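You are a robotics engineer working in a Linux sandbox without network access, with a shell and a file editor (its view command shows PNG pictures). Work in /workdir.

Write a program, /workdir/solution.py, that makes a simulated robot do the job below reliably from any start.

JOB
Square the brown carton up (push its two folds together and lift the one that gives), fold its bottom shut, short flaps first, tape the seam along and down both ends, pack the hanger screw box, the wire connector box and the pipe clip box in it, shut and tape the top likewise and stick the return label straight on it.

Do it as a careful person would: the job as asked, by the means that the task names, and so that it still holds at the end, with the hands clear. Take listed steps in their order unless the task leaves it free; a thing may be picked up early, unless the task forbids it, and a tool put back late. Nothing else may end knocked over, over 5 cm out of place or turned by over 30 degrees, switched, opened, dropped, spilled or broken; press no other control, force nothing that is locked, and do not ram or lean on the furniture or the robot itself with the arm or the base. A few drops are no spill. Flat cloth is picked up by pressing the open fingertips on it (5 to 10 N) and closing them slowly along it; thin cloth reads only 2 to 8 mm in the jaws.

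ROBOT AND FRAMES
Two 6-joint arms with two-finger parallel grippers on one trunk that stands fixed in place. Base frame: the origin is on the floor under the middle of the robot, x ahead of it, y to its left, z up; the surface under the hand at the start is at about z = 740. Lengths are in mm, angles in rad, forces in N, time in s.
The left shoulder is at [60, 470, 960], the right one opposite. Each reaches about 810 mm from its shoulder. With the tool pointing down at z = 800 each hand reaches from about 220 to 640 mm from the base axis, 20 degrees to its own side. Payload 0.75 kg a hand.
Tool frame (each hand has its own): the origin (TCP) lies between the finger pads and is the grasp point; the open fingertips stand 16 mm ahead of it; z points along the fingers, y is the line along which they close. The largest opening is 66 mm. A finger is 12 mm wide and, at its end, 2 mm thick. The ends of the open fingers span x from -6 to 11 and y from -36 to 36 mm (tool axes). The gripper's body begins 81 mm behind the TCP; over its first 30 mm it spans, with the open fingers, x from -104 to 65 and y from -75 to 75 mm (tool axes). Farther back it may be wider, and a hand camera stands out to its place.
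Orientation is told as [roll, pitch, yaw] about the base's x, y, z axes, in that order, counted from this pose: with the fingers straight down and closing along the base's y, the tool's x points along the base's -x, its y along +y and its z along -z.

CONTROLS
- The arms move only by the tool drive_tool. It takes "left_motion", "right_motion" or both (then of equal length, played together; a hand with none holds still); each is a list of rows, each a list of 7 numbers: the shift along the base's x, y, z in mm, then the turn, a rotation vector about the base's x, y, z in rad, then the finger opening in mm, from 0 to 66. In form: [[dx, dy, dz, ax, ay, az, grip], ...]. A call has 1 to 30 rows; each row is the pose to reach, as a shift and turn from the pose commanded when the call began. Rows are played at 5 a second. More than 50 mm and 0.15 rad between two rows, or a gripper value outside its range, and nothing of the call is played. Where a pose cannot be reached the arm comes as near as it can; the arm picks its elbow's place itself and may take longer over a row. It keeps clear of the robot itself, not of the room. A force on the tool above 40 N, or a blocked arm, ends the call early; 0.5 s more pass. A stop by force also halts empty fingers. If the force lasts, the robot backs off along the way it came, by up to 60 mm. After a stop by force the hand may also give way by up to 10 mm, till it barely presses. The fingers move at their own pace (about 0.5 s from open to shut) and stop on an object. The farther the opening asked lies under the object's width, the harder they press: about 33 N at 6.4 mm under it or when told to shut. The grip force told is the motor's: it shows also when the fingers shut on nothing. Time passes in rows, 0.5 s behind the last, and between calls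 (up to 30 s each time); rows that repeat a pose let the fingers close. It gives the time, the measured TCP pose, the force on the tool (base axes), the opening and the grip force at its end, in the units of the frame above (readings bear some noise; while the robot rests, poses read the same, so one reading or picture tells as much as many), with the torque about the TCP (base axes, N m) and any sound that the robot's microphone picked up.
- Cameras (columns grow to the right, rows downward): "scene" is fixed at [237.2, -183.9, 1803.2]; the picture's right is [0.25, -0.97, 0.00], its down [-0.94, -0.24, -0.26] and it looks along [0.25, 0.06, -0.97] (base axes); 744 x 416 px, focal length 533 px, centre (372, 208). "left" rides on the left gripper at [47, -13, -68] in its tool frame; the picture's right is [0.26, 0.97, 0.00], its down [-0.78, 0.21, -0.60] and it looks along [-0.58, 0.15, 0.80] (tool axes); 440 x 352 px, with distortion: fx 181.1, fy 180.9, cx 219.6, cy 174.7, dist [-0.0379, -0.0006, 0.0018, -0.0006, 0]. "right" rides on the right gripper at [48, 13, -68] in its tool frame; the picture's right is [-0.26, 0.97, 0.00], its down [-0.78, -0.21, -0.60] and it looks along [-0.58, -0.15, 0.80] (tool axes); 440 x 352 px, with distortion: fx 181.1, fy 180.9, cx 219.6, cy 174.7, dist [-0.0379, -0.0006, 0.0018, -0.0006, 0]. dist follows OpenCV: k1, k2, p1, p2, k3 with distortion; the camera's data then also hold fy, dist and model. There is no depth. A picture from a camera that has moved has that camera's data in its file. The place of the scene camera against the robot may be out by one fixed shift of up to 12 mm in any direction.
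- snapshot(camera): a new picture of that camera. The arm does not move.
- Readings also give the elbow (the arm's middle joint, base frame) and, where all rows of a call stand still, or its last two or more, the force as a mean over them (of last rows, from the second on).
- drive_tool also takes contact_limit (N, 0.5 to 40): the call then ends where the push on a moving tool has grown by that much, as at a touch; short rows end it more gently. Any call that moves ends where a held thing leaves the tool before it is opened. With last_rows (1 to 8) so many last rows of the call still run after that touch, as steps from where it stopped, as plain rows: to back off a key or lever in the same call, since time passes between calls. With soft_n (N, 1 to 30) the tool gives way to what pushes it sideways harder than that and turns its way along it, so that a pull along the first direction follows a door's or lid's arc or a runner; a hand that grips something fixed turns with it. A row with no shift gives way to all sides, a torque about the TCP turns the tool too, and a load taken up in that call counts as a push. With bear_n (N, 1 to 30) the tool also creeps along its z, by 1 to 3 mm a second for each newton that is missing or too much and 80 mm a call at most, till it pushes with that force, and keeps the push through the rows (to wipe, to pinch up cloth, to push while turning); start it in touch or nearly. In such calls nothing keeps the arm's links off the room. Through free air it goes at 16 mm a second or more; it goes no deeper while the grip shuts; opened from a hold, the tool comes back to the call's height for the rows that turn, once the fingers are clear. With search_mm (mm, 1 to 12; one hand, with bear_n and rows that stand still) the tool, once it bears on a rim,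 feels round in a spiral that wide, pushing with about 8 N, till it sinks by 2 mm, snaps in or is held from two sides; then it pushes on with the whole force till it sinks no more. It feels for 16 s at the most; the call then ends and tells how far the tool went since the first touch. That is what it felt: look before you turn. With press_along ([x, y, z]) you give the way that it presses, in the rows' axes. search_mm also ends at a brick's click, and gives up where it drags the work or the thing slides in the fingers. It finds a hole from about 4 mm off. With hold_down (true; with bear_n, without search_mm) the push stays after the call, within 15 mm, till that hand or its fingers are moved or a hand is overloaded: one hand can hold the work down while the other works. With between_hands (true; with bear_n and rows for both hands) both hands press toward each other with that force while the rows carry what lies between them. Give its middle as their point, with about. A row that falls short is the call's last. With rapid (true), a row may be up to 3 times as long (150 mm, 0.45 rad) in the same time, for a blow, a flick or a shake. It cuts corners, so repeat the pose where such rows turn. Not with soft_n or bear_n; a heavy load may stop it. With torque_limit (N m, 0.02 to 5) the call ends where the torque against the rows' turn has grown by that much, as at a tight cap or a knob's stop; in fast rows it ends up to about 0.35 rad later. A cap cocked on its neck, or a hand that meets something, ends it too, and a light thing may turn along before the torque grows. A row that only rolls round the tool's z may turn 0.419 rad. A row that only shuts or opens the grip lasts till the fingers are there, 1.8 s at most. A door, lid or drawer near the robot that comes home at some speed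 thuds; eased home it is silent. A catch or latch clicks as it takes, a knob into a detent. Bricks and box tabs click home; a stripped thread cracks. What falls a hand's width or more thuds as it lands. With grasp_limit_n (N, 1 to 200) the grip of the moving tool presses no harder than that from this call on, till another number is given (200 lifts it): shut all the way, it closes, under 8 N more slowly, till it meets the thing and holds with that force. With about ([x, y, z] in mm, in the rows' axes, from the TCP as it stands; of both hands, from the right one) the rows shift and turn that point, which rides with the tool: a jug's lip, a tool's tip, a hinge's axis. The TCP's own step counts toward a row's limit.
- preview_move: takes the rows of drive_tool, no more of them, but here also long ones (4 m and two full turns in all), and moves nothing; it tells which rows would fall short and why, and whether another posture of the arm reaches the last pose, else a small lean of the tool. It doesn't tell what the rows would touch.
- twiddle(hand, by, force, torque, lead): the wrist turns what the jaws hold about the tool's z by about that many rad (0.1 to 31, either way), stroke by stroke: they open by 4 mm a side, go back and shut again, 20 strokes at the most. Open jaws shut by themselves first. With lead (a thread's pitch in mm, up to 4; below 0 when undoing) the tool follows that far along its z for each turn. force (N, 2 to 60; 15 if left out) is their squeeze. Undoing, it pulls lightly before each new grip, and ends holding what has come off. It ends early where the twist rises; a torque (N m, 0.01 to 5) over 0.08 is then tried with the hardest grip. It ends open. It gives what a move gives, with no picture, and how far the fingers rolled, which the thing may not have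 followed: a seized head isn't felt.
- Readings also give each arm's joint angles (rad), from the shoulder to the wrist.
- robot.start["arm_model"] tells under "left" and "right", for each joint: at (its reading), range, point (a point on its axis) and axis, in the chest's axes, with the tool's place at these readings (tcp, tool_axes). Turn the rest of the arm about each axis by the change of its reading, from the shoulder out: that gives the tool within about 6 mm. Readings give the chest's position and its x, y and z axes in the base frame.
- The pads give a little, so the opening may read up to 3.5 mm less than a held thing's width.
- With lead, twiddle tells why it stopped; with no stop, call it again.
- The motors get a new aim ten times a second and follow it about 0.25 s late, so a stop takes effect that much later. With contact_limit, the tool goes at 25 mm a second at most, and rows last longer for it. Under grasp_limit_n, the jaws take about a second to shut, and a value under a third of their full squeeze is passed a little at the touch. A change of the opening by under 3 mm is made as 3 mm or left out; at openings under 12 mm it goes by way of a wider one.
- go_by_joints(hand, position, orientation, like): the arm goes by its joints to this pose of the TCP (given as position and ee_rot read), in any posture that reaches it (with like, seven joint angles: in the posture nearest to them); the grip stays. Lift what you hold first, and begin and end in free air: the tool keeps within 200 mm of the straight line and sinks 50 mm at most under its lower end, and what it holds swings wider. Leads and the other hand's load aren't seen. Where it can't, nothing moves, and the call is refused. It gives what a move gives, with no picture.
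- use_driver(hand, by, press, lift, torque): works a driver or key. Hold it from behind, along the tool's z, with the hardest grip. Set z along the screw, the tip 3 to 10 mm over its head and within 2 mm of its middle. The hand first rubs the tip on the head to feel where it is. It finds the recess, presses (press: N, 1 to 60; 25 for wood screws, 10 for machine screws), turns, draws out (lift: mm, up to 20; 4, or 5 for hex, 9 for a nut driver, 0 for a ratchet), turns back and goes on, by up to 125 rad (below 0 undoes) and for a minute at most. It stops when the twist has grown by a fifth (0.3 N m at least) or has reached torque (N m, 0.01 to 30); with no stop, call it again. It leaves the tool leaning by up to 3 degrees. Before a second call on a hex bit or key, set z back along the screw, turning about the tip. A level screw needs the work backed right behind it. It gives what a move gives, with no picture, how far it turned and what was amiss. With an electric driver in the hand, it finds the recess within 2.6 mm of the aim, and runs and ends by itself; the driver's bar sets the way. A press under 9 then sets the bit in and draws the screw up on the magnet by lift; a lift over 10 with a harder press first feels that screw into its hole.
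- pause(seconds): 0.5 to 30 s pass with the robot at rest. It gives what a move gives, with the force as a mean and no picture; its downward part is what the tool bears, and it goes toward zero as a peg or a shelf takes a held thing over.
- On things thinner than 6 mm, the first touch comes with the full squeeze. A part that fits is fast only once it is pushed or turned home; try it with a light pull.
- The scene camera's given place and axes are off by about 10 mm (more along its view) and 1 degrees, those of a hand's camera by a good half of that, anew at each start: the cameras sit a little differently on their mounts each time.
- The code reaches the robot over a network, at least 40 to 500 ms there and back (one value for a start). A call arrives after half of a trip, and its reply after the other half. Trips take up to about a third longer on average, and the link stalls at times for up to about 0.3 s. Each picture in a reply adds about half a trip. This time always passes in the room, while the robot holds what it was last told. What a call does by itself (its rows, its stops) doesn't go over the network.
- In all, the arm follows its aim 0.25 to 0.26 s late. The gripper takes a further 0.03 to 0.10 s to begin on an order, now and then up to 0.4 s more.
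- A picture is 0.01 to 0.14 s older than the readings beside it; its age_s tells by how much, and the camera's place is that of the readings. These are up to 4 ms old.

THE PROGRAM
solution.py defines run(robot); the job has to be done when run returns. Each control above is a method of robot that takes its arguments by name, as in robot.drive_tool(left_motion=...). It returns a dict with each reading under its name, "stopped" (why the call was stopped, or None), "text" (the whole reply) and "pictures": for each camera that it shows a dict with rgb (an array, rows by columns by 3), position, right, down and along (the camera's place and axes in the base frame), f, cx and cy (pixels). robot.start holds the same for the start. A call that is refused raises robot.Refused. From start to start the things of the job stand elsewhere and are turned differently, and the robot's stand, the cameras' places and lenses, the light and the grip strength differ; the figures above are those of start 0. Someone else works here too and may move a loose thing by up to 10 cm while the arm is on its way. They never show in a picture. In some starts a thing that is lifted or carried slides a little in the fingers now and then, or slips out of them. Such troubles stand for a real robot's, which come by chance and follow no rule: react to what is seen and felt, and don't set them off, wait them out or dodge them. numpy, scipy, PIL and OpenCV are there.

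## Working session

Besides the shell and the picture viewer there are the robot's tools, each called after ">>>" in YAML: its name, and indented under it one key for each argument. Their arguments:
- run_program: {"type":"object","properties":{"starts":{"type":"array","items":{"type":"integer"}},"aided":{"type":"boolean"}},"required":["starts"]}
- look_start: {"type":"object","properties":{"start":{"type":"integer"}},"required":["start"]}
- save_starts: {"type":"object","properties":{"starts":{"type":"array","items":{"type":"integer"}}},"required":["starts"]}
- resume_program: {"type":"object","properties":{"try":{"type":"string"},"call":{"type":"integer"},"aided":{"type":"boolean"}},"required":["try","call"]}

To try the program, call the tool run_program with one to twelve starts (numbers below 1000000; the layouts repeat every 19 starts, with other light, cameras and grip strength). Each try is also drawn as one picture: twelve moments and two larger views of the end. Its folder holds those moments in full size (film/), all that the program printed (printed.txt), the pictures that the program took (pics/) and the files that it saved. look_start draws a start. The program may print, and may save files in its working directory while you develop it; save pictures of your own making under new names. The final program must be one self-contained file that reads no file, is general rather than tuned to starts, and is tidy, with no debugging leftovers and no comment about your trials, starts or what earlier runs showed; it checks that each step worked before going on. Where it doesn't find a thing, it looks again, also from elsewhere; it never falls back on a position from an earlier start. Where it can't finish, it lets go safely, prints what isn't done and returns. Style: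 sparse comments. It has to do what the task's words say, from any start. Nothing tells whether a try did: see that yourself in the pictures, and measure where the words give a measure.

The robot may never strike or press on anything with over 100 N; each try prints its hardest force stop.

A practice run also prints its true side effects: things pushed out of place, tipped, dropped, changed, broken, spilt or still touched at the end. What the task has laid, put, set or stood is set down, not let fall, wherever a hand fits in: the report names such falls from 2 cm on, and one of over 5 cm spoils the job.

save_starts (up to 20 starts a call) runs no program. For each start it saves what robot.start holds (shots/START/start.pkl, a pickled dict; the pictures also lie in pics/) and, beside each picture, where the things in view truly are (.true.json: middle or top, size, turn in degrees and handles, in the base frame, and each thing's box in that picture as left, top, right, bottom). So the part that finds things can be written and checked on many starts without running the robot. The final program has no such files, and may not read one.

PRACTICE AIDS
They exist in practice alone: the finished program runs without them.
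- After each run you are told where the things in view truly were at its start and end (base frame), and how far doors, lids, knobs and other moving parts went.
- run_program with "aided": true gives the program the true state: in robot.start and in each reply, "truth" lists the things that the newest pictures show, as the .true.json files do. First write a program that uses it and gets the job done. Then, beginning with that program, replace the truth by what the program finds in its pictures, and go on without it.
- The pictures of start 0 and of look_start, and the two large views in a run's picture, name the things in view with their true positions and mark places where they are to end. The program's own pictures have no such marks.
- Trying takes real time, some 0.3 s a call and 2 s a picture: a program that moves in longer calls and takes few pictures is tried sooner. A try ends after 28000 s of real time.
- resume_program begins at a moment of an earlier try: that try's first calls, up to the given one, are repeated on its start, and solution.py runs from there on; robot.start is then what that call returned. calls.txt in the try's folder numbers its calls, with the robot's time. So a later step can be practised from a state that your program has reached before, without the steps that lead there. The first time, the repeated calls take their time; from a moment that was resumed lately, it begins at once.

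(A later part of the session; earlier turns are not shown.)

```bash
cd /workdir && cat src/a_base.py src/b_world.py
```

```text
"""Erect, tape, pack, shut and label a carton with two arms (mm, degrees, N)."""
import itertools
import math

import cv2
import numpy as np
from scipy.optimize import least_squares

X, Y, Z = np.eye(3)
HANDS = ('left', 'right')
SIDE = {'left': 1, 'right': -1}
DOWN = np.diag([-1., 1, -1])
TABLE = 740.
TIP, WRIST = 16., 199.7
UPPER, FORE, CRANK = np.hypot(300, 60), 300., np.arctan2(60, 300)
RANGE = np.array([[-3.05, 3.05], [-1.81, 1.22], [.04, 3.1], [-3.05, 3.05], [.1, 2.19], [-3.05, 3.05]])
SHOULDER = {h: np.array([60., 470 * SIDE[h], 960]) for h in HANDS}


class Failed(Exception):
    """A step that did not work out."""


# ---------------------------------------------------------------- geometry

def vec(*a):
    return np.array(a, float)


def norm(v):
    return float(np.linalg.norm(v))


def unit(v):
    return v / np.linalg.norm(v)


def sin(a):
    return np.sin(np.radians(a))


def cos(a):
    return np.cos(np.radians(a))


def wrap(a, period=360):
    return (a + period / 2) % period - period / 2


def heading(a):
    return vec(cos(a), sin(a), 0)


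def azimuth(v):
    return np.degrees(np.arctan2(v[1], v[0]))


def level(p, z):
    return vec(p[0], p[1], z)


def rotation(v):
    return cv2.Rodrigues(np.array(v, float))[0]


def turn(axis, a):
    return rotation(axis * np.radians(a))


def rotvec(R):
    v = vec(R[2, 1] - R[1, 2], R[0, 2] - R[2, 0], R[1, 0] - R[0, 1]) / 2
    s, c = norm(v), (np.trace(R) - 1) / 2
    return v * np.arctan2(s, c) / s if s > 1e-9 else cv2.Rodrigues(R)[0].ravel()


def aim(az, tilt, roll=0):
    """Tool that points down, swung up by tilt toward az; at roll 0 its camera is underneath."""
    return turn(Z, az) @ turn(-Y, tilt) @ DOWN @ turn(Z, roll)


def tip_at(p, R):
    return p - TIP * R[:, 2], R


def joints(hand, p, R):
    """Joint angles for a tool pose; a pose too far away gets the stretched arm."""
    w = p - WRIST * R[:, 2] - SHOULDER[hand]
    d = np.clip(norm(w), 30, UPPER + FORE - .01)
    waist, rise = np.arctan2(w[1], w[0]), np.arctan2(norm(w[:2]), w[2])
    upper = rise - np.arccos((d * d + UPPER ** 2 - FORE ** 2) / (2 * d * UPPER)) - CRANK
    fore = rise + np.arccos((d * d + FORE ** 2 - UPPER ** 2) / (2 * d * FORE))
    M = (rotation(Z * waist) @ rotation(Y * fore)).T @ R
    return vec(waist, upper, fore - upper, np.arctan2(M[1, 2], M[0, 2]),
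               np.arccos(np.clip(M[2, 2], -1, 1)), np.arctan2(M[2, 1], -M[2, 0]))


def tool_pose(hand, q):
    p, R = SHOULDER[hand], np.eye(3)
    links = (0 * Z, vec(60, 0, 300), FORE * Z, 0 * Z, 0 * Z, WRIST * Z)
    for axis, link, a in zip((Z, Y, Y, Z, Y, Z), links, q):
        R = R @ rotation(axis * a)
        p = p + R @ link
    return p, R


def offset_pose(hand, pose, offsets):
    """The pose with every joint turned on by its offset."""
    q = joints(hand, *pose)
    (p0, R0), (p1, R1) = tool_pose(hand, q), tool_pose(hand, q + offsets)
    return pose[0] + p1 - p0, R1 @ R0.T @ pose[1]


def stretch(hand, p, R):
    return norm(p - WRIST * R[:, 2] - SHOULDER[hand])


def reaches(hand, p, R, limit=592):
    q = joints(hand, p, R)
    return stretch(hand, p, R) < limit and np.all(q > RANGE[:, 0] + .06) and np.all(q < RANGE[:, 1] - .06)


def within_reach(hand, p, R, limit=596):
    """The pose, drawn level toward the shoulder as far as the arm needs."""
    w = p - WRIST * R[:, 2] - SHOULDER[hand]
    over = norm(w[:2]) - np.sqrt(max(limit ** 2 - w[2] ** 2, 0))
    return p - max(over, 0) * unit(level(w, 0)), R


def blend(a, b, t):
    return a[0] + t * (b[0] - a[0]), rotation(t * rotvec(b[1] @ a[1].T)) @ a[1]


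def row_count(a, b, step, swing):
    return max(1, int(np.ceil(max(norm(b[0] - a[0]) / step, norm(rotvec(b[1] @ a[1].T)) / swing))))


# ---------------------------------------------------------------- moving

HOME = {'left': (vec(290, 470, 1090), DOWN), 'right': (vec(260, -570, 1090), DOWN)}


class Arms:
    """Keeps track of the commanded poses and turns poses into rows; the joints' offsets are allowed for."""

    def __init__(self, robot):
        self.robot, self.read = robot, robot.start
        self.errors = {h: np.zeros(12) for h in HANDS}
        self.cmd = {h: self.pose(h) for h in HANDS}
        self.jaws = {h: 66. for h in HANDS}
        self.sounds, self.unsure, self.stopped = [], set(), None

    def call(self, control, **args):
        reply = getattr(self.robot, control)(**args)
        if 'left_position' in reply:
            self.read = reply
        if reply.get('heard'):
            self.sounds.append(str(reply['heard']))
        return reply

    def wait(self, seconds):
        self.call('pause', seconds=seconds)

    def as_read(self, hand, pose):
        return offset_pose(hand, pose, -self.errors[hand][:6])

    def as_true(self, hand, pose):
        return offset_pose(hand, pose, self.errors[hand][:6])

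    def reading(self, hand):
        r, p, y = self.read[hand + '_ee_rot']
        return vec(*self.read[hand + '_position']), rotation(Z * y) @ rotation(Y * p) @ rotation(X * r) @ DOWN

    def pose(self, hand):
        return self.as_true(hand, self.reading(hand))

    def tip(self, hand):
        p, R = self.pose(hand)
        return p + TIP * R[:, 2]

    def opening(self, hand):
        return self.read[hand + '_opening']

    def force(self, hand):
        return vec(*self.read[hand + '_ft_force'])

    def sync(self, *hands):
        for h in hands:
            self.cmd[h] = self.pose(h)
            self.unsure.add(h)

    def play(self, paths, **options):
        """Drive through lists of read poses, one a row after the first; False if the robot stopped short."""
        now = {h: path[0] for h, path in paths.items()}
        for i in range(1, max(map(len, paths.values())), 30):
            part = {h: path[i:i + 30] for h, path in paths.items()}
            rows = {h + '_motion': [[*map(float, p - now[h][0]), *map(float, rotvec(R @ now[h][1].T)), float(self.jaws[h])]
                                    for p, R in part[h]] for h in part}
            reply = self.call('drive_tool', **rows, **options)
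            self.stopped = reply['stopped']
            if self.stopped or any('out of reach' in key for key in reply):
                self.sync(*part)
                return False
            for h in part:
                p, R = part[h][-1]
                if 'bear_n' in options and 'between_hands' not in options:
                    d = unit(vec(*options['press_along']))
                    p = p + d * ((self.reading(h)[0] - p) @ d)
                    self.unsure.add(h)
                now[h] = p, R
                self.cmd[h] = self.as_true(h, now[h])
        return True

    def go(self, ways, step=35, swing=.12, rest=0, **options):
        """Straight lines through the given poses of each hand, in step with each other."""
        ways = {h: [self.as_read(h, pose) for pose in [self.cmd[h]] + (way if isinstance(way, list) else [way])]
                for h, way in ways.items()}
        paths = {h: way[:1] for h, way in ways.items()}
        for k in range(1, max(len(way) for way in ways.values())):
            legs = {h: (way[min(k - 1, len(way) - 1)], way[min(k, len(way) - 1)]) for h, way in ways.items()}
            n = max(row_count(*leg, step, swing) for leg in legs.values())
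            for h, leg in legs.items():
                paths[h] += [blend(*leg, j / n) for j in range(1, n + 1)]
        return self.play({h: path + path[-1:] * rest for h, path in paths.items()}, **options)

    def shift(self, hand, by, **options):
        p, R = self.cmd[hand]
        return self.go({hand: within_reach(hand, p + by, R)}, **options)

    def lift(self, hand, height):
        """Up, and in from full stretch, where the elbow's friction would read as a great force."""
        p, R = self.cmd[hand]
        return self.go({hand: within_reach(hand, p + height * Z, R, 562)}, step=20)

    def travel(self, ways):
        """Through free air, evenly in the joints, so that no joint runs into its stop, but never sagging below the straight way."""
        paths = {}
        for h, way in ways.items():
            paths[h], a = [], joints(h, *self.cmd[h])
            for goal in way if isinstance(way, list) else [way]:
                b = joints(h, *within_reach(h, *goal))
                fine = [tool_pose(h, a + t * (b - a)) for t in np.linspace(0, 1, 13)]
                n = max(row_count(u, v, 44 / 12, .135 / 12) for u, v in zip(fine, fine[1:]))
                for t in np.arange(1, n + 1) / n:
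                    p, R = tool_pose(h, a + t * (b - a))
                    paths[h].append(within_reach(h, level(p, max(p[2], (1 - t) * fine[0][0][2] + t * fine[-1][0][2])), R, 600))
                a = b
        if not self.go(paths, step=49, swing=.148):
            raise Failed('an arm was stopped on its way')

    def home(self, *hands):
        self.travel({h: HOME[h] for h in hands or HANDS})
        for h in self.unsure & set(hands or HANDS):
            self.call('go_by_joints', hand=h, position=list(HOME[h][0]), orientation=[0, 0, 0])
            self.cmd[h] = self.as_true(h, HOME[h])
            self.unsure.remove(h)

    def settle(self, goals, tolerance=2.5, tries=2):
        """Take out the lag of the soft joints."""
        for _ in range(tries):
            off = {h: goal[0] - self.pose(h)[0] for h, goal in goals.items()}
            if max(map(norm, off.values())) < tolerance:
                break
            self.go({h: within_reach(h, self.cmd[h][0] + off[h] * min(1, 30 / (norm(off[h]) + .1)),
                                     goals[h][1] @ self.pose(h)[1].T @ self.cmd[h][1], 603) for h in goals})

    def land(self, hand, p, R):
        """Come down to a pose from above, allowing for the lag that shows on the way."""
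        self.go({hand: within_reach(hand, p + 36 * Z, R)}, step=22)
        for _ in range(2):
            off = p - self.pose(hand)[0]
            if norm(off) > 4:
                self.shift(hand, off, step=12)

    def grip(self, hand, width, force=200, rows=3):
        self.jaws[hand] = width
        self.go({hand: self.cmd[hand]}, rest=rows, grasp_limit_n=force)

    def press(self, hand, force, along=-Z, tries=5, **options):
        """Creep until the tool bears on something with that force."""
        for _ in range(tries):
            before = self.pose(hand)[0]
            self.go({hand: self.cmd[hand]}, rest=9, bear_n=force, press_along=list(map(float, along)), **options)
            if (self.pose(hand)[0] - before) @ along < 2:
                return True
        return False

    def track(self, ways, lead=None, most=.18, **options):
        """Follow poses one call each, leading with the waist by as much as it lags."""
        lead = lead or dict.fromkeys(ways, 0.)
        for poses in zip(*ways.values()):
            goals = dict(zip(ways, poses))
            swung = {h: within_reach(h, SHOULDER[h] + rotation(Z * lead[h]) @ (p - SHOULDER[h]),
                                     rotation(Z * lead[h]) @ R, 602) for h, (p, R) in goals.items()}
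            if not self.go(swung, **options):
                break
            for h, (p, R) in goals.items():
                arm = level(p - SHOULDER[h], 0)
                lead[h] = np.clip(lead[h] + .9 * (p - self.pose(h)[0]) @ np.cross(Z, arm) / (arm @ arm), -most, most)
        return lead
# ---------------------------------------------------------------- the things

LENGTH, WIDTH, WALL, FLAP, CARD = 240., 170., 94., 85., 4.
ON_FLAPS, ON_BOTTOM = TABLE + 135, TABLE + 53
BOXES = {'hanger screw box': (105, 55, 40), 'wire connector box': (85, 52, 40), 'pipe clip box': (80, 50, 36)}
FEEDER, LABEL, GUN = (145, 118, 75), (114, 76), (330, 125, 65)
FLAPS = ('left', 'right', 'front', 'back')
FAR_LIMIT, ROBOT_FRONT = 690., 200.
LABEL_HEIGHT, LABEL_PLACE, DROOP, TOP_FACE = TABLE + 75, -41., 31, 54.
# Balls (x, y, z, radius) that wrap the open hand, in its tool frame.
HAND_BALLS = np.array([(0, s * y, z, r) for s in (1, -1) for y, z, r in ((36, 12, 5), (42, -12, 12), (48, -50, 22), (55, -97, 22))]
                      + [(45, 0, -85, 22), (-80, 0, -102, 26), (0, 0, -140, 35), (0, 0, -200, 40)], float)


class Thing:
    """Something on the table: e points along it, f across it."""

    def __init__(self, c, az, size=None):
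        self.c, self.az, self.size = vec(*c), az, size
        c, s = math.cos(math.radians(az)), math.sin(math.radians(az))
        self.axes = np.array([[c, s, 0], [s, -c, 0], [0, 0, 1]])
        self.e, self.f = self.axes[:2]

    def at(self, e=0., f=0., z=0.):
        return self.c + e * self.e + f * self.f + z * Z

    def local(self, p):
        return (p - self.c) @ self.axes.T

    def outline(self):
        return np.array([self.at(i * self.size[0] / 2, j * self.size[1] / 2) for i in np.linspace(-1, 1, 9)
                         for j in np.linspace(-1, 1, 5)])

    def distance(self, p):
        d = self.local(p)
        over = np.stack([abs(d[..., 0]) - self.size[0] / 2, abs(d[..., 1]) - self.size[1] / 2,
                         p[..., 2] - TABLE - self.size[2]], -1)
        return np.linalg.norm(np.maximum(over, 0), axis=-1)


TOP = Thing((0, 0, TABLE), 0, (4000, 4000, 0))
PLATFORM = Thing((0, 0, TABLE), 0, (2 * ROBOT_FRONT, 1400, 95))


def gun_parts(gun):
    """Handle, frame and roll."""
    return [Thing(gun.at(e, f), gun.az, size) for e, f, size in ((-93, 17, (135, 32, 48)), (45, 18, (220, 95, 60)), (30, -6, (100, 112, 60)))]


def hand_gap(p, R, things):
    balls = p + HAND_BALLS[:, :3] @ R.T
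    return min([(t.distance(balls) - HAND_BALLS[:, 3]).min() for t in things], default=99)


def flap_point(k, flap, radius, angle, along=0., off=5.):
    """On the outer face of an upper flap of the standing carton; angle 90 is shut."""
    out, half, hinge, side = {'left': (k.e, LENGTH / 2 + 1, 47, k.f), 'right': (-k.e, LENGTH / 2 + 1, 47, k.f),
                              'front': (-k.f, WIDTH / 2 + 1, 51.5, k.e), 'back': (k.f, WIDTH / 2 + 1, 51.5, k.e)}[flap]
    return (k.c + half * out + hinge * Z + along * side + radius * (cos(angle) * Z - sin(angle) * out)
            + off * (cos(angle) * out + sin(angle) * Z))


# What each stage needs round the carton: rectangles (e0, e1, f0, f1) that must be free above a height,
# places (e, f, z) that each wrist must reach, the ends of its middle line, and their good and least distance
# from the table's edge.
FOOT = (-130, 130, -90, 90, 0)
STAGES = {
    'square': dict(free=[(-290, 134, -138, 138, 0), (0, 198, -138, 138, 50), (0, 270, -20, 20, 0),
                         (170, 250, -105, 65, 50), (-430, 0, -40, 40, 0)],
                   left=[(290, 0, 895), (370, 0, 830)], right=[(-70, 0, 1060), (-190, 0, 1110), (-450, 0, 900)],
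                   ends=(-300, 150), margin=(42, 17), wish=None),
    'bottom': dict(free=[FOOT, (-290, 290, -30, 30, 45)],
                   left=[(218, 83, 1150), (221, -115, 1170), (150, 0, 1110)],
                   right=[(-91, -87, 1180), (-87, 46, 1150), (-497, -164, 930), (-340, 0, 875)],
                   ends=(-120, 120), margin=(108, 42), wish=(395, -60, 90)),
    'top': dict(free=[FOOT, (-400, 340, -45, 35, 45)],
                left=[(210, 100, 1040), (221, -115, 1090), (24, 0, 975), (0, -24, 1020), (90, 0, 1160)],
                right=[(-91, -87, 1100), (-87, 46, 1070), (-497, -164, 850), (-340, 0, 815)],
                ends=(-120, 120), margin=(105, 42), wish=(395, 0, 90)),
}


def zone_gaps(centres, az, zones, points):
    """Least distance of points (x, y, top) from the zones, for each carton place."""
    d = points[None, :, :2] - centres[:, None, :2]
    e, f = d @ heading(az)[:2], d @ heading(az - 90)[:2]
    gaps = [np.where(points[:, 2] > TABLE + z, np.maximum(np.maximum(e0 - e, e - e1), np.maximum(f0 - f, f - f1)), 99).min(1)
            for e0, e1, f0, f1, z in zones]
    return np.min(gaps, 0)


def outlines(things):
    return np.array([level(p, TABLE + t.size[2]) for t in things for p in t.outline()])


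def place_costs(need, things, edges, now, centres, az, lane=None):
    """How awkward each place of the carton is for a stage; with a lane to keep free, it is slid there."""
    (edge, left_edge), points = edges, outlines(things)
    wish = need['wish'] or (*now.c[:2], 90)
    cost = (.0005 if lane else .004) * np.sum((centres[:, :2] - wish[:2]) ** 2, 1) + (.05 if lane else .3) * (az - wish[2]) ** 2
    gap = zone_gaps(centres, az, need['free'], points)
    if lane:
        gap = np.minimum(gap, zone_gaps(centres, az, [FOOT], outlines([lane])) + 15)
        for t in .3, .6:
            gap = np.minimum(gap, zone_gaps(now.c + t * (centres - now.c), now.az + t * (az - now.az), [FOOT], points) + 10)
    cost += .25 * np.maximum(0, 40 - gap) ** 2 + 12 * np.maximum(0, 15 - gap) ** 2
    for h in HANDS:
        for e, f, z in need[h]:
            wrist = centres + e * heading(az) + f * heading(az - 90) + z * Z
            cost += np.maximum(0, np.linalg.norm(wrist - SHOULDER[h], axis=1) - 565) ** 2
            cost += (z < 920) * np.maximum(0, ROBOT_FRONT + 100 + f / 2 - wrist[:, 0]) ** 2
    near, far = sorted(end * cos(az) for end in need['ends'])
    for margin, weight in zip(need['margin'], (.6, 12)):
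        cost += weight * np.maximum(0, edge + margin - near - centres[:, 0]) ** 2
    cost += np.maximum(0, ROBOT_FRONT + 150 - near / (2 if need['wish'] else 1) - centres[:, 0]) ** 2
    cost += np.maximum(0, centres[:, 0] + 150 + far - FAR_LIMIT) ** 2
    return cost + .5 * np.maximum(0, centres[:, 1] + (135 if lane else 265) - left_edge) ** 2


def plan_place(need, things, edges, now, lane=None, turns=None):
    """The least cost and its place."""
    centres = np.array([(x, y, 0.) for x in np.arange(330, 560, 5) for y in np.arange(-380, 300 if lane else 120, 10)])
    if turns is None:
        turns = range(70, 111, 10) if lane else range(80, 111, 5) if need['wish'] else range(75, 126, 5)
    costs = np.array([place_costs(need, things, edges, now, centres, az, lane) for az in turns])
    i, j = np.unravel_index(costs.argmin(), costs.shape)
    return costs[i, j], Thing(centres[j], turns[i])


def label_grip(label, skew, roll, back=0):
    return tip_at(label.at(-40) - back * heading(label.az + skew), aim(label.az + skew, 72, roll))


def plan_label(label, things, edges, now):
    """Which hand takes the label, how, and where the carton must stand to let it."""
    plans = []
    for hand, skew, roll in itertools.product(HANDS, (0, 15, -15, 30, -30), (90, -90)):
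        s, other = SIDE[hand], HANDS[hand == 'left']
        poses = [label_grip(label, skew, roll, back) for back in (0, 45)]
        if all(reaches(hand, *pose) for pose in poses):
            p, R = poses[1]
            lane = Thing(p - 105 * R[:, 2] - 20 * R[:, 0], label.az + skew, (200, 170, 100))
            need = {'free': [FOOT, (-330, 330, -45, 35, 45)], 'ends': (-120, 120), 'margin': (92, 42), 'wish': (*now.c[:2], now.az),
                    hand: [(s * (39 + 205 * cos(skew)), LABEL_PLACE - s * 205 * sin(skew), 940), (s * 350, 0, 880)],
                    other: [(-s * 110, LABEL_PLACE, 1005), (-s * 350, 0, 880)]}
            cost, place = plan_place(need, things, edges, now, lane)
            plans.append((cost + .15 * skew ** 2 + max(0, stretch(hand, *poses[0]) - 565) ** 2, hand, skew, roll, place))
    if not plans:
        raise Failed('the label is out of reach')
    return min(plans, key=lambda plan: plan[0])
```

```bash
cd /workdir && sed -n 560,1081p src/d_steps.py; cat src/e_run.py
```

```text
        self.grip('right', 0)
        if p[0] > self.edges[0]:
            self.press('right', 8, tries=1, hold_down=True)

    def swing_flap(self, flap, along=68):
        """Push a long flap round its crease with the left fingertips and hold it down."""
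        k, start = self.carton, self.flaps[flap]
        inward = k.f if flap == 'front' else -k.f
        R = aim(k.az + (180 if flap == 'front' else 192), 45)
        hinge = flap_point(k, flap, 0, 0, along, 0)

        def at(a):
            return hinge + np.interp(a, (10, 45, 90), (68, 61, 52)) * (sin(a) * inward + cos(a) * Z)

        self.jaws['left'] = 0
        p = tip_at(at(start - 25) if start > 0 else hinge + (FLAP * sin(start) - 29) * inward + 62 * cos(start) * Z, R)[0]
        self.travel({'left': within_reach('left', level(p, hinge[2] + 135), R)})
        self.land('left', p, R)
        for a in [a for a in (-15, 0, 14, 28, 42, 56, 70) if a > start - 10]:
            lead = (self.cmd['left'][0] - self.pose('left')[0]) @ inward
            if lead > 48:
                raise Failed(f'the {flap} flap is stuck')
            slack = max(0, lead - np.interp(a, (42, 70), (45, 12)))
            self.shift('left', at(a) - self.tip('left') - slack * inward, step=6)
            log('    ', a, (self.tip('left') - hinge) @ np.stack([inward, Z], 1), lead)
        self.shift('left', at(86) + (68 - along) * k.e - self.tip('left'), step=8)
        self.press('left', 13, hold_down=True)
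        log('    flap down', self.tip('left')[2] - hinge[2])
        if not -15 < self.tip('left')[2] - hinge[2] < 22:
            raise Failed(f'the {flap} flap would not go down')
        self.flaps[flap] = 90

    def hold_flap(self, flap):
        """The stiffer right arm holds the carton by a folded long flap."""
        k = self.carton
        self.jaws['right'] = 36
        p, R = tip_at(k.at(8, 46 if flap == 'back' else -46, 56), aim(k.az, 26, 0 if flap == 'back' else 180))
        self.travel({'right': within_reach('right', p + (115 if flap == 'back' else 80) * Z, R)})
        self.land('right', p + 12 * Z, R)
        self.press('right', 14, hold_down=True)

    def straddle(self, side):
        """Spread the left fingers over the seam, which frees the right hand; too low, a finger would catch in it."""
        k, low = self.carton, self.tip('left')[2]
        self.sync('left')
        for rise in 16, 7, 7, 7, 7:
            if self.tip('left')[2] < low + 7:
                self.shift('left', rise * Z)
        self.jaws['left'] = 66
        self.shift('left', level(k.at(68, 8 * side) - self.tip('left'), 0), step=15, rest=3)
        for _ in range(3):
            across = k.local(self.tip('left'))[1]
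            if abs(across) > 5:
                self.shift('left', -across * k.f, step=10)
        log('    straddle', self.tip('left')[2] - low)
        self.press('left', 10, hold_down=True)
        self.withdraw(right=100 * Z - 60 * k.e)
        if abs(self.see_standing('front', 'back', hidden=True).local(self.tip('left'))[1]) > 24:
            raise Failed('the fingers are beside the seam')

    def shut(self):
        """Fold all flaps, the short ones first; the left hand ends across the seam."""
        k = self.carton
        packed = k.c[2] == ON_BOTTOM
        first, last = ('front', 'back') if packed else ('back', 'front')
        if self.flaps[first] < 40:
            if packed or min(self.flaps[h] for h in HANDS) < 88:
                self.fold_short()
                self.mark('long')
            if not packed:
                self.pinch_flap(last)
            self.swing_flap(first, -15 if packed else 68)
            self.sync('right')
            self.grip('right', 26 if packed else 66)
            self.shift('right', 65 * Z, step=20)
            self.see_standing(hidden=True)
            self.hold_flap(first)
            self.sync('left')
            self.shift('left', 130 * Z + 20 * k.e)
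        else:
            self.hold_flap(first)
        self.swing_flap(last)
        self.straddle(-1 if packed else 1)
        if min(self.flaps.values()) < 76:
            raise Failed('a long flap stands up')

    def seal(self):
        """Shut the upper flaps and tape them, or do what is missing of that."""
        if self.carton.c[2] == ON_BOTTOM and self.flaps['front'] < 40:
            self.flaps['right'] = min(self.flaps['right'], 55)
        self.line_up(*(FLAPS[2:] if min(self.flaps[h] for h in HANDS) > 82 else HANDS))
        bare = HANDS
        if min(self.flaps.values()) < 76:
            self.shut()
        else:
            bare = self.bare_halves()
            if 'right' in bare:
                self.hold_carton('left')
        if bare:
            self.mark('tape')
            self.tape(bare)
            self.mark('check')
            self.tapings += 1
            if self.bare_halves():
                if self.tapings < 4:
                    raise Failed('some of the seam is bare')
                print('Some of the seam may still be bare.')
        self.tapings = 0

    # ---- packing

    def spread_flap(self):
        """Bend the far flap outward, so that it lets the hand in."""
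        k = self.line_up('back')
        if self.flaps['back'] < -12:
            return
        self.jaws['left'] = 0
        self.pinch_flap('front')

        def at(a):
            return tip_at(flap_point(k, 'back', 54, a, 55, -5), aim(k.az + 180 + np.interp(a, (-60, 0), (22, 5)), 35))

        p, R = at(25)
        self.travel({'left': [(p + 80 * Z + 60 * k.e, R), (p + 60 * Z, R)]})
        self.land('left', p, R)
        self.track({'left': [at(a) for a in (5, -12, -28, -42, -52, -60)]}, step=7)
        self.wait(1)
        self.go({'left': [at(-35), (at(-35)[0] + 110 * Z + 60 * k.e, at(-35)[1])]}, step=20)
        self.sync('right')
        self.grip('right', 66)
        self.shift('right', 80 * Z, step=20)
        self.home()
        self.flaps['back'] = -18
        self.see_standing('back')
        if self.flaps['back'] > -8:
            raise Failed('the far flap sprang back')

    def pack_box(self, name):
        plan = PACKING[name]
        self.places['top'] = self.line_up()
        height = self.pick_box('left', name, 10)
        if not height and Thing(self.carton.c, self.carton.az, (LENGTH, WIDTH, WALL)).distance(self.boxes[name].c) == 0:
            print(f'The {name} has slipped into the carton.')
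            del self.boxes[name]
            return self.home('left')
        if not height:
            self.park(name)
            height = self.pick_box('left', name, 10)
        if not height:
            raise Failed(f'the {name} is awkward to take')
        self.lift('left', ON_BOTTOM + 230 - self.cmd['left'][0][2])
        self.check_load()
        k = self.see_standing(hidden=True)
        R = aim(k.az + 180, plan['tilt'])
        floor = TABLE + 2 * CARD + plan['on'] + height

        def at(e, f, z):
            return within_reach('left', level(k.at(e - plan['ahead'], f), z), R)

        e, top = plan['e'] + plan['slide'], ON_BOTTOM + 200
        self.travel({'left': [at(e / 2 + 110, 18, top + 30), at(e / 2, 18, top)]})
        stations = [(e / 2, 18, top - 100), (e / 2, 11, floor + 65), (e, 4, floor + 50), (e, 4, floor + 12)]
        for station in stations + [(plan['e'], 4, floor + 10)] * (plan['slide'] > 0):
            self.shift('left', at(*station)[0] - self.pose('left')[0], step=20)
            self.check_load()
            log('   at', k.local(self.pose('left')[0]), k.local(at(*station)[0]))
        self.shift('left', (floor - 3 - self.pose('left')[0][2]) * Z, step=7)
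        self.check_load()
        log('   set down', self.pose('left')[0][2] - floor)
        if self.pose('left')[0][2] > floor + 18:
            raise Failed(f'the {name} does not go down')
        self.grip('left', 66)
        del self.load['left']
        self.go({'left': [at(e / 2, 10, floor + 75), at(e / 2, 18, top)]}, step=22)
        del self.boxes[name]
        self.home('left')

    # ---- taping

    def hover_over_gun(self):
        """Bring the open fingers over the handle, which the hand's camera finds from close by."""
        for _ in range(3):
            gun = self.gun
            self.jaws['right'] = 56
            self.travel({'right': (gun.at(-100, 17, 160), aim(gun.az, 0))})
            self.gun = find_gun(self.view('right')) or self.see_gun()
            if norm(self.gun.c - gun.c) < 25 and abs(self.gun.az - gun.az) < 15:
                return self.gun
        raise Failed('the tape gun keeps moving')

    def grip_gun(self, along):
        self.land('right', self.gun.at(along, 17, 42), aim(self.gun.az, 0))
        self.grip('right', 0)
        if not self.holds('right'):
            raise Failed('the fingers missed the tape gun')

    def take_gun(self):
        """Lift the gun by its handle and let it swing down under the fingertips."""
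        left = self.gun
        gun = self.hover_over_gun()
        if not self.gun_place or (norm(gun.c - left.c) > 30 and not self.gun_lost):
            self.gun_place = gun
        self.grip_gun(-100)
        self.load['right'], self.gun_lost = 'tape gun', True
        p, R = gun.at(-100, 17, 42), aim(gun.az, 0)
        self.go({'right': [within_reach('right', p + a * gun.e + b * Z, R, 555) for a, b in ((20, 100), (70, 200), (50, 320))]}, step=20)
        self.check_load()
        self.travel({'right': within_reach('right', level(p + 30 * gun.e, TABLE + 360), aim(gun.az, LEAN['right'] + 3), 555)})
        self.let_hang('right', LEVER['right'] - ROLLER_AT[0])

    def let_hang(self, hand, along, *cameras):
        """Ease the grip, so that the gun hangs about plumb, and see how it does."""
        self.check_load()
        self.grip(hand, 0, 10, 8)
        self.grip(hand, 0, 200, 5)
        self.check_load()
        down = self.pose(hand)[1].T @ -Z
        self.held = vec(np.degrees(np.arctan2(down[0], down[2])), along, 0, 0)
        self.see_held_gun(hand, hand, 'scene', *cameras)

    def gun_pose(self, hand, place, slope):
        """Tool pose for a place (along, across, up) of the roller; along and the handle point to the hand's side."""
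        k = self.carton
        lean = np.degrees(np.arctan2(self.nose[0], self.nose[2] - TIP))
        if hand == 'left' and slope > 25:
            lean = min(lean, 18)
        R = turn(k.f, SIDE[hand] * (slope - 90)) @ aim(k.az - 90, lean)
        return within_reach(hand, k.at(SIDE[hand] * place[0], *place[1:]) - R @ self.nose, R)

    def roller(self, hand, pose=None):
        p, R = pose or self.pose(hand)
        return self.carton.local(p + R @ self.nose) * (SIDE[hand], 1, 1)

    def lay_strip(self, hand):
        """From the middle of the seam to the hand's own end and down that wall."""
        k, off = self.carton, np.zeros(3)

        def roll(*stations, step=8):
            self.sounds.clear()
            self.go({hand: [self.gun_pose(hand, off + (along, 0, up), slope) for along, up, slope in stations]}, step=step)
            self.gst((stations[-1], self.sounds), hand)
            self.check_load()
            return ' '.join(self.sounds)

        def hover(along, up, slope):
            for _ in range(3):
                self.see_held_gun(hand, 'scene')
                miss = (along, 0, up) - self.roller(hand)
                if abs(miss[1]) < 5 and norm(miss) < 10:
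                    break
                off[:] = self.roller(hand, self.cmd[hand]) - self.roller(hand)
                roll((along, up, slope), step=14)
            log('off', off, self.nose)

        roll((120, 160, 45), (-12, 150, 18), step=28)
        hover(-12, 100, 18)
        up = next((up for up in range(60, 5, -10) if 'rip' in roll((-12, up, 18))), None)
        if up is None:
            raise Failed('the tape does not take')
        up, deepest = up - 23 - 4 * self.tapings, up - 42
        roll((-12, up, 18))
        for again in True, False:
            heard = ''
            for along, slope in (20, 18), (52, 18), (84, 16), (114, 14):
                up = max(deepest, up - 4 * (along == 84) - 6 * ('rip' not in heard and along > 20))
                heard = roll((along, up, slope), step=10)
                off[1] -= .5 * self.roller(hand)[1]
                if again and 'snap' in heard and along > 20:
                    # The strip broke off where the roller bore too lightly.
                    up = max(deepest, up - 6)
                    roll((along, up + 55, 18), (0, up + 55, 18), (0, up, 18), step=12)
                    break
            else:
                break
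        roll((152, up, 9), step=5)
        # Off the edge the roller drops, and against the wall it swerves away from the robot.
        off[1] -= self.roller(hand)[1] + 5
        up += 30 - self.roller(hand)[2]
        self.press(HANDS[hand == 'left'], 24, tries=1, hold_down=True)
        roll((141, up, 4))
        inward = -SIDE[hand] * k.e
        for force in vec(4, 7) + (k.c[2] == ON_BOTTOM) + self.tapings:
            self.sounds.clear()
            self.press(hand, force, inward, tries=1)
            self.gst(((0,), self.sounds), hand)
            for height in 46, 28, 10:
                _, across, up = self.roller(hand)
                self.shift(hand, (height - up) * Z - .6 * across * k.f, step=6, bear_n=force, press_along=list(inward))
                self.gst(((height,), self.sounds), hand)
            if 'rip' in ' '.join(self.sounds).split('snap')[0]:
                break
        along, off[1], up = self.roller(hand, self.cmd[hand]) - off * (1, 0, 1)
        roll((along - 6, up + 10, 30), (along - 12, up + 25, 60), step=14)
        roll((190, 70, 65), (245, 140, 70), step=20)

    def pass_gun(self, giver, taker):
        """Hand the hanging gun over above the carton."""
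        tips = {h: vec(270, -110, self.carton.c[2] + 105 + LEVER[h]) for h in HANDS}
        R = {'left': aim(-90, 80), 'right': aim(90, LEAN['right'] + 3)}
        back = R[taker][:, 2] * -1
        self.jaws[taker] = 66
        self.travel({giver: tip_at(tips[giver] + 30 * Z, R[giver]),
                     taker: tip_at(tips[taker] + 60 * back + SIDE[taker] * 130 * Y, R[taker])})
        self.settle({giver: tip_at(tips[giver], R[giver])}, 5)
        self.let_hang(giver, self.held[1], *{'right'} - {giver})
        for _ in range(3):
            origin, axes = hanging_gun(giver, self.pose(giver), *self.held)
            goal = origin + (ROLLER_AT[0] - LEVER[taker]) * axes[:, 0] - (19 * back if taker == 'left' else 3 * back - 11 * Y)
            self.shift(taker, goal + 50 * back - self.tip(taker), step=20)
            self.settle({taker: tip_at(goal + 45 * back, R[taker])}, 2.5)
            self.shift(taker, goal - self.tip(taker), step=10)
            self.settle({taker: tip_at(goal, R[taker])}, 3)
            self.grip(taker, 0)
            self.gpose(taker)
            if 18 < self.opening(taker) < 27:
                break
            self.grip(taker, 66)
            self.shift(taker, 60 * back, step=20)
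            self.see_held_gun(giver, 'right', 'scene')
        else:
            raise Failed('the tape gun could not be handed over')
        self.grip(giver, 66)
        self.load, self.held[1] = {taker: 'tape gun'}, LEVER[taker] - ROLLER_AT[0]
        self.shift(giver, -50 * R[giver][:, 2] + SIDE[giver] * 90 * Y, step=20)
        self.gpose(taker)
        self.check_load()

    def hold_carton(self, hand):
        k = self.carton
        self.jaws[hand] = 66
        p, R = tip_at(k.at(SIDE[hand] * 85, 0, 56), aim(k.az + 90 + 90 * SIDE[hand], 45))
        self.travel({hand: (p + 80 * Z + SIDE[hand] * 30 * k.e, R)})
        self.land(hand, p + 14 * Z, R)
        self.press(hand, 12, hold_down=True)

    def let_go(self, hand):
        self.sync(hand)
        self.shift(hand, 90 * Z + SIDE[hand] * 90 * self.carton.e)

    def put_gun_back(self):
        """Set the gun's head down, lower its handle toward the robot and push it straight."""
        if 'left' in self.load:
            self.pass_gun('left', 'right')
            self.home('left')
        self.mark('back')
        gun = self.gun = self.gun_place
        self.let_hang('right', self.held[1])
        radius = ROLLER_AT[0] + self.held[1] + 4
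        head = gun.at(145, 17, 29)

        def at(slope, lean):
            return within_reach('right', *tip_at(head + radius * (sin(slope) * Z - cos(slope) * gun.e), aim(gun.az, lean)))

        p, R = at(66, 55)
        self.travel({'right': [(level(p, self.cmd['right'][0][2]), aim(gun.az, 28)), (p + 90 * Z, R)]})
        self.go({'right': (p + 15 * Z, R)}, step=10)
        self.grip('right', 0, 15, 4)
        self.go({'right': [at(52, 35), at(38, 15), at(24, 0), at(10, 0)]}, step=14)
        self.shift('right', at(0, 0)[0] - 3 * Z - self.pose('right')[0], step=6)
        self.grip('right', 56)
        self.load = {}
        self.shift('right', 120 * Z)
        self.slide_gun(gun)
        self.gun_lost = False

    def slide_gun(self, place):
        for again in True, True, False:
            gun = self.hover_over_gun()
            log('   gun off by', gun.c - place.c, gun.az - place.az)
            if not again or (norm(gun.c - place.c) < 22 and abs(gun.az - place.az) < 12):
                break
            self.grip_gun(-55)
            self.go({'right': (place.at(-55, 17, 55), aim(place.az, 0))}, step=10, swing=.06)
            self.settle({'right': (place.at(-55, 17, 44), aim(place.az, 0))}, 4)
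            self.grip('right', 56)
            self.shift('right', 120 * Z)

    def tape(self, bare):
        """Each hand tapes its half of the seam while the other holds the carton; the left one does so already."""
        self.take_gun()
        self.gpose('right')
        if 'right' in bare:
            self.see_standing(hidden=True)
            self.go({'right': self.gun_pose('right', (330, 0, 60), 75)})
            self.mark('strip1')
            self.lay_strip('right')
            self.mark('pass1')
            self.let_go('left')
        if 'left' in bare:
            self.pass_gun('right', 'left')
            self.travel({'left': tip_at(vec(320, 220, self.carton.c[2] + 105 + LEVER['left']), aim(0, LEAN['left'])), 'right': HOME['right']})
            self.let_hang('left', self.held[1])
            self.gpose('left')
            self.mark('strip2')
            self.see_standing('front', 'back', hidden=True)
            if min(self.flaps.values()) < 70:
                raise Failed('the tape does not hold the flaps')
            self.hold_carton('right')
            self.lay_strip('left')
            self.mark('pass2')
            self.let_go('right')
        else:
            self.home('left')
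        self.put_gun_back()
        self.home()

    # ---- the label

    def take_label(self, hand, skew, roll):
        self.jaws[hand] = 30
        p, R = label_grip(self.label, skew, roll, 40)
        self.travel({hand: [(p + 140 * Z, R), (p + 12 * Z, R)]})
        self.settle({hand: (p, R)}, 2, 3)
        label = find_label(self.view('scene'), self.on_table)
        if not label or norm(label.c - self.label.c) > 12:
            raise Failed('the label was moved')
        p, R = label_grip(label, skew, roll)
        self.shift(hand, p - self.pose(hand)[0], step=8)
        self.settle({hand: (p, R)}, 2.5, 1)
        self.grip(hand, 0)
        p, R = self.cmd[hand]
        self.go({hand: [(p - 30 * label.e + 20 * Z, R), (p - 40 * label.e + 125 * Z, R)]}, step=12)
        self.label_hold = hand, turn(Z, -label.az) @ R

    def lay_label(self, hand, grasp):
        """Lower the label's free end on the carton, where the other hand pins it, and slip the fingers out."""
        k, s, other = self.carton, SIDE[hand], HANDS[hand == 'left']
        az, off = k.az + 90 + 90 * s, np.zeros(3)
        R = turn(Z, az) @ grasp

        def tips(e, up):
            return within_reach(hand, *tip_at(k.at(s * e, LABEL_PLACE, TOP_FACE + up) - off, R))

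        self.travel({hand: tips(25, 100)})
        try:
            seen = self.see_standing()
        except Failed:
            seen = k
        if norm(seen.c - k.c) > 10 or abs(seen.az - k.az) > 3:
            k, az, R = seen, az + seen.az - k.az, turn(Z, seen.az - k.az) @ R
            self.go({hand: tips(25, 100)})
        self.carton = k
        for _ in range(3):
            self.settle({hand: tips(25, 78)}, 2.5)
            self.lab('hover')
            held = fit_held_label(self.view('scene'), self.tip(hand), az)
            if held is None:
                self.label_hold = None
                raise Failed('the label is not in the fingers')
            off = held[1] * heading(az - 90)
            if abs(held[2]) < 2.5:
                break
            R = turn(Z, -held[2]) @ R
            self.go({hand: (self.cmd[hand][0] + tips(25, 78)[0] - self.pose(hand)[0], turn(Z, -held[2]) @ self.cmd[hand][1])})
        for e, up in (26, 45), (34, 25), (40, 10):
            self.shift(hand, tips(e, up)[0] - self.pose(hand)[0], step=8)
            self.lab(up)
        self.jaws[other] = 40
        p, Q = tip_at(k.at(-s * 5, LABEL_PLACE, TOP_FACE), aim(k.az + 90 - 90 * s, 35))
        self.travel({other: (p + 90 * Z - s * 40 * k.e, Q)})
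        self.land(other, p + 14 * Z, Q)
        self.press(other, 8, hold_down=True)
        self.lab('pressed')
        self.grip(hand, 14)
        self.label_hold, self.label_laid = None, True
        self.shift(hand, -45 * R[:, 2], step=6)
        self.lab('drawn')
        self.shift(hand, 100 * Z + s * 50 * k.e)
        self.sync(other)
        self.shift(other, 90 * Z)
        self.home()

    def dab_label(self, label):
        """Press the label on all over; wiping would drag the carton along."""
        k = self.carton
        hand = 'right' if k.c[1] < 80 else 'left'
        self.jaws[hand] = 50
        R = aim(k.az + 90 + 90 * SIDE[hand], 30)
        spots = [tip_at(k.at(*label.at(SIDE[hand] * e)), R)[0] for e in (44, 22, 0, -22, -44)]
        self.travel({hand: (spots[0] + 70 * Z, R)})
        self.land(hand, spots[0] + 20 * Z, R)
        for p in spots:
            self.shift(hand, level(p - self.pose(hand)[0], 0), step=12)
            self.press(hand, 7, tries=3)
            self.lab('dab')
            self.sync(hand)
            self.shift(hand, 28 * Z, step=14)
        self.withdraw(**{hand: 80 * Z})

    def stick_label(self):
        k = self.see_standing()
        if not (self.label_hold or self.label_laid and find_stuck_label(self.view('scene'), k)):
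            self.see_label()
            self.home()
            _, hand, skew, roll, place = plan_label(self.label, self.obstacles(), self.edges, k)
            log(hand, skew, roll, place.c, place.az)
            if norm(level(place.c - k.c, 0)) > 15:
                self.slide(place)
            self.mark('take')
            self.take_label(hand, skew, roll)
            self.mark('lay')
            self.see_standing()
        if self.label_hold:
            self.lay_label(*self.label_hold)
        k = self.see_standing()
        label = find_stuck_label(self.view('scene'), k)
        if not label:
            raise Failed('the label is not on the carton')
        self.dab_label(label)
        label = find_stuck_label(self.view('scene'), self.see_standing())
        if not label:
            raise Failed('the label came off')
        log('label at', label.c, label.az)
        self.lab('end')
        if abs(label.az) > 8:
            print(f'The label is {abs(label.az):.0f} degrees askew.')

    def steps(self):
        return [('clear the table', self.clear_table), ('square the carton up', self.stand_up), ('shut and tape its bottom', self.seal),
                ('turn it over', self.turn_over), ('open its top', self.spread_flap),
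                *[(f'pack the {name}', self.pack_box, name) for name in PACKING],
                ('shut and tape its top', self.seal), ('stick the label on', self.stick_label)]
def run(robot):
    job = Job(robot)
    steps = job.steps()
    for i, (_, *step) in enumerate(steps):
        if not job.persist(*step):
            job.give_up()
            print('Not done: ' + '; '.join(words for words, *_ in steps[i:]) + '.')
            return
    print('The carton is packed, taped and labelled.')
```

```bash
cd /workdir && diff src_bak_2100/d_steps.py src/d_steps.py; diff src_bak_2100/c_eyes.py src/c_eyes.py; diff src_bak_2100/b_world.py src/b_world.py; diff src_bak_2100/a_base.py src/a_base.py
```

```text
217c217,218
<         if not self.pick_box('left', name):
---
>         far = norm((self.boxes[name].c - SHOULDER['left'])[:2]) > 600 and self.box_grasp('right', name)
>         if far or not self.pick_box('left', name):
398c399,402
<         middle = level((spot + goal.c) / 2 - 15 * X, top)
---
>         # Squeezing, the arms give way forward; and the carton comes down well clear of what stands behind its place.
>         goal = Thing(goal.c - (11 if roll < 180 else 17) * X, goal.az)
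>         clear = goal.c - np.clip(45 - zone_gaps(place.c[None], place.az, [FOOT], outlines([self.feeder]))[0], 0, 32) * X
>         middle = level((spot + clear) / 2 - 8 * X, top)
401c405
<         down = [(level(goal.c, top), goal.az, 1), (goal.c + 32 * Z, goal.az, 1), (goal.c + 18 * Z, goal.az, 1)]
---
>         down = [(c, goal.az, 1) for c in (level(clear, top), clear + 34 * Z, goal.c + 24 * Z, goal.c + 18 * Z)]
406,408c410,413
<             if steep and (t or roll != 90):
<                 tilt = min(tilt, np.interp(c[2] if roll else 0, (top - 70, top), (58, 90)))
<             R = aim(az + 90 + 90 * SIDE[h], tilt, twist - SIDE[h] * roll * t)
---
>             more = max(0, tilt - np.interp(c[2] if roll else 0, (top - 70, top), (58, 90))) if steep and (t or roll != 90) else 0
>             R = aim(az + 90 + 90 * SIDE[h], tilt - more * (not loose), twist - SIDE[h] * roll * t)
>             if loose:
>                 R = min((R @ turn(Y, a) for a in (more, -more)), key=lambda R: R[2, 2])
412c417,418
<             poses = [grasp(h, style, *s) for s in [(hold.c, hold.az, 0)] + over * (roll > 0) + [(goal.c, goal.az, 1)]]
---
>             ends = [[(k.c + up * Z, k.az, t, gap) for up, gap in ((150, 60), (30, 60), (0, 30), (0, 0))] for t, k in enumerate((hold, goal))]
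>             poses = [grasp(h, style, *s) for s in ends[0] + over * (roll > 0) + ends[1][::-1]]
414d419
<             poses += [grasp(h, style, k.c, k.az, t, gap) for t, k in enumerate((hold, goal)) for gap in (30, 60)]
416,417c421,422
<             near = min(hand_gap(*pose, self.obstacles()) for pose in poses)
<             return abs(q).max() + abs(np.diff(q)).max() + .1 * max(0, 35 - gap) + .3 * max(0, 20 - near) + 3 * style[1]
---
>             wrist = abs(q).max() + 40 * max(0, abs(q).max() - 2.75) + 4 * abs(np.diff(q)).max() + (not roll) * style[0] / 70
>             return wrist + .1 * max(0, 35 - gap) + .4 * max(0, 20 - gap) + style[1] * (3 + 3 * loose * abs(sin(style[0] - roll)))
437c442
<         twists = [a for a in range(0, 360, 15) if not loose or abs(sin(a - roll)) < .55] if roll else [0]
---
>         twists = [a for a in range(0, 360, 15) if not loose or abs(sin(a - roll)) < .55] if roll else [0, 180]
465c470
<             k = self.see_standing()
---
>             k = self.see_standing(hidden=True)
612c617
<         if abs(self.see_standing('front', 'back').local(self.tip('left'))[1]) > 24:
---
>         if abs(self.see_standing('front', 'back', hidden=True).local(self.tip('left'))[1]) > 24:
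630c635
<             self.see_standing()
---
>             self.see_standing(hidden=True)
707c712
<         k = self.see_standing()
---
>         k = self.see_standing(hidden=True)
760c765
<         self.go({'right': [(p + a * gun.e + b * Z, R) for a, b in ((20, 100), (70, 200), (50, 320))]}, step=20)
---
>         self.go({'right': [within_reach('right', p + a * gun.e + b * Z, R, 555) for a, b in ((20, 100), (70, 200), (50, 320))]}, step=20)
762c767
<         self.go({'right': within_reach('right', level(p + 30 * gun.e, TABLE + 360), aim(gun.az, LEAN['right'] + 3))})
---
>         self.travel({'right': within_reach('right', level(p + 30 * gun.e, TABLE + 360), aim(gun.az, LEAN['right'] + 3), 555)})
797c802
<             return 'rip' in ' '.join(self.sounds)
---
>             return ' '.join(self.sounds)
811c816
<         up = next((up for up in range(60, 5, -10) if roll((-12, up, 18))), None)
---
>         up = next((up for up in range(60, 5, -10) if 'rip' in roll((-12, up, 18))), None)
814c819
<         up, deepest = up - 21, up - 33
---
>         up, deepest = up - 23 - 4 * self.tapings, up - 42
816,819c821,833
<         for along, slope in (20, 18), (52, 18), (84, 16), (114, 14):
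<             if not roll((along, up, slope), step=10):
<                 up = max(deepest, up - 6)
<             off[1] -= .5 * self.roller(hand)[1]
---
>         for again in True, False:
>             heard = ''
>             for along, slope in (20, 18), (52, 18), (84, 16), (114, 14):
>                 up = max(deepest, up - 4 * (along == 84) - 6 * ('rip' not in heard and along > 20))
>                 heard = roll((along, up, slope), step=10)
>                 off[1] -= .5 * self.roller(hand)[1]
>                 if again and 'snap' in heard and along > 20:
>                     # The strip broke off where the roller bore too lightly.
>                     up = max(deepest, up - 6)
>                     roll((along, up + 55, 18), (0, up + 55, 18), (0, up, 18), step=12)
>                     break
>             else:
>                 break
827,829c841
<         self.press(hand, 4, inward, tries=1)
<         self.gst(((0,), self.sounds), hand)
<         for height in 46, 28, 10:
---
>         for force in vec(4, 7) + (k.c[2] == ON_BOTTOM) + self.tapings:
831,833c843,850
<             _, across, up = self.roller(hand)
<             self.shift(hand, (height - up) * Z - .6 * across * k.f, step=6, bear_n=4, press_along=list(inward))
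<             self.gst(((height,), self.sounds), hand)
---
>             self.press(hand, force, inward, tries=1)
>             self.gst(((0,), self.sounds), hand)
>             for height in 46, 28, 10:
>                 _, across, up = self.roller(hand)
>                 self.shift(hand, (height - up) * Z - .6 * across * k.f, step=6, bear_n=force, press_along=list(inward))
>                 self.gst(((height,), self.sounds), hand)
>             if 'rip' in ' '.join(self.sounds).split('snap')[0]:
>                 break
850c867
<             goal = origin + (ROLLER_AT[0] - LEVER[taker]) * axes[:, 0] - (8 * back if taker == 'left' else 3 * back - 11 * Y)
---
>             goal = origin + (ROLLER_AT[0] - LEVER[taker]) * axes[:, 0] - (19 * back if taker == 'left' else 3 * back - 11 * Y)
925c942
<             self.see_standing()
---
>             self.see_standing(hidden=True)
937c954
<             self.see_standing('front', 'back')
---
>             self.see_standing('front', 'back', hidden=True)
14c14
<         self.camera = None
---
>         self.camera = self.edges = None
44c44
<         self.edges = find_edges(scene)
---
>         self.edges = self.edges or find_edges(scene)
144c144
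<     def see_standing(self, *free):
---
>     def see_standing(self, *free, hidden=False):
147c147,148
<         if fit < LEAST_FIT:
---
>         log('fit', round(fit)) if fit < 1.5 * LEAST_FIT else 0
>         if fit < LEAST_FIT * (.3 if hidden else 1):
```

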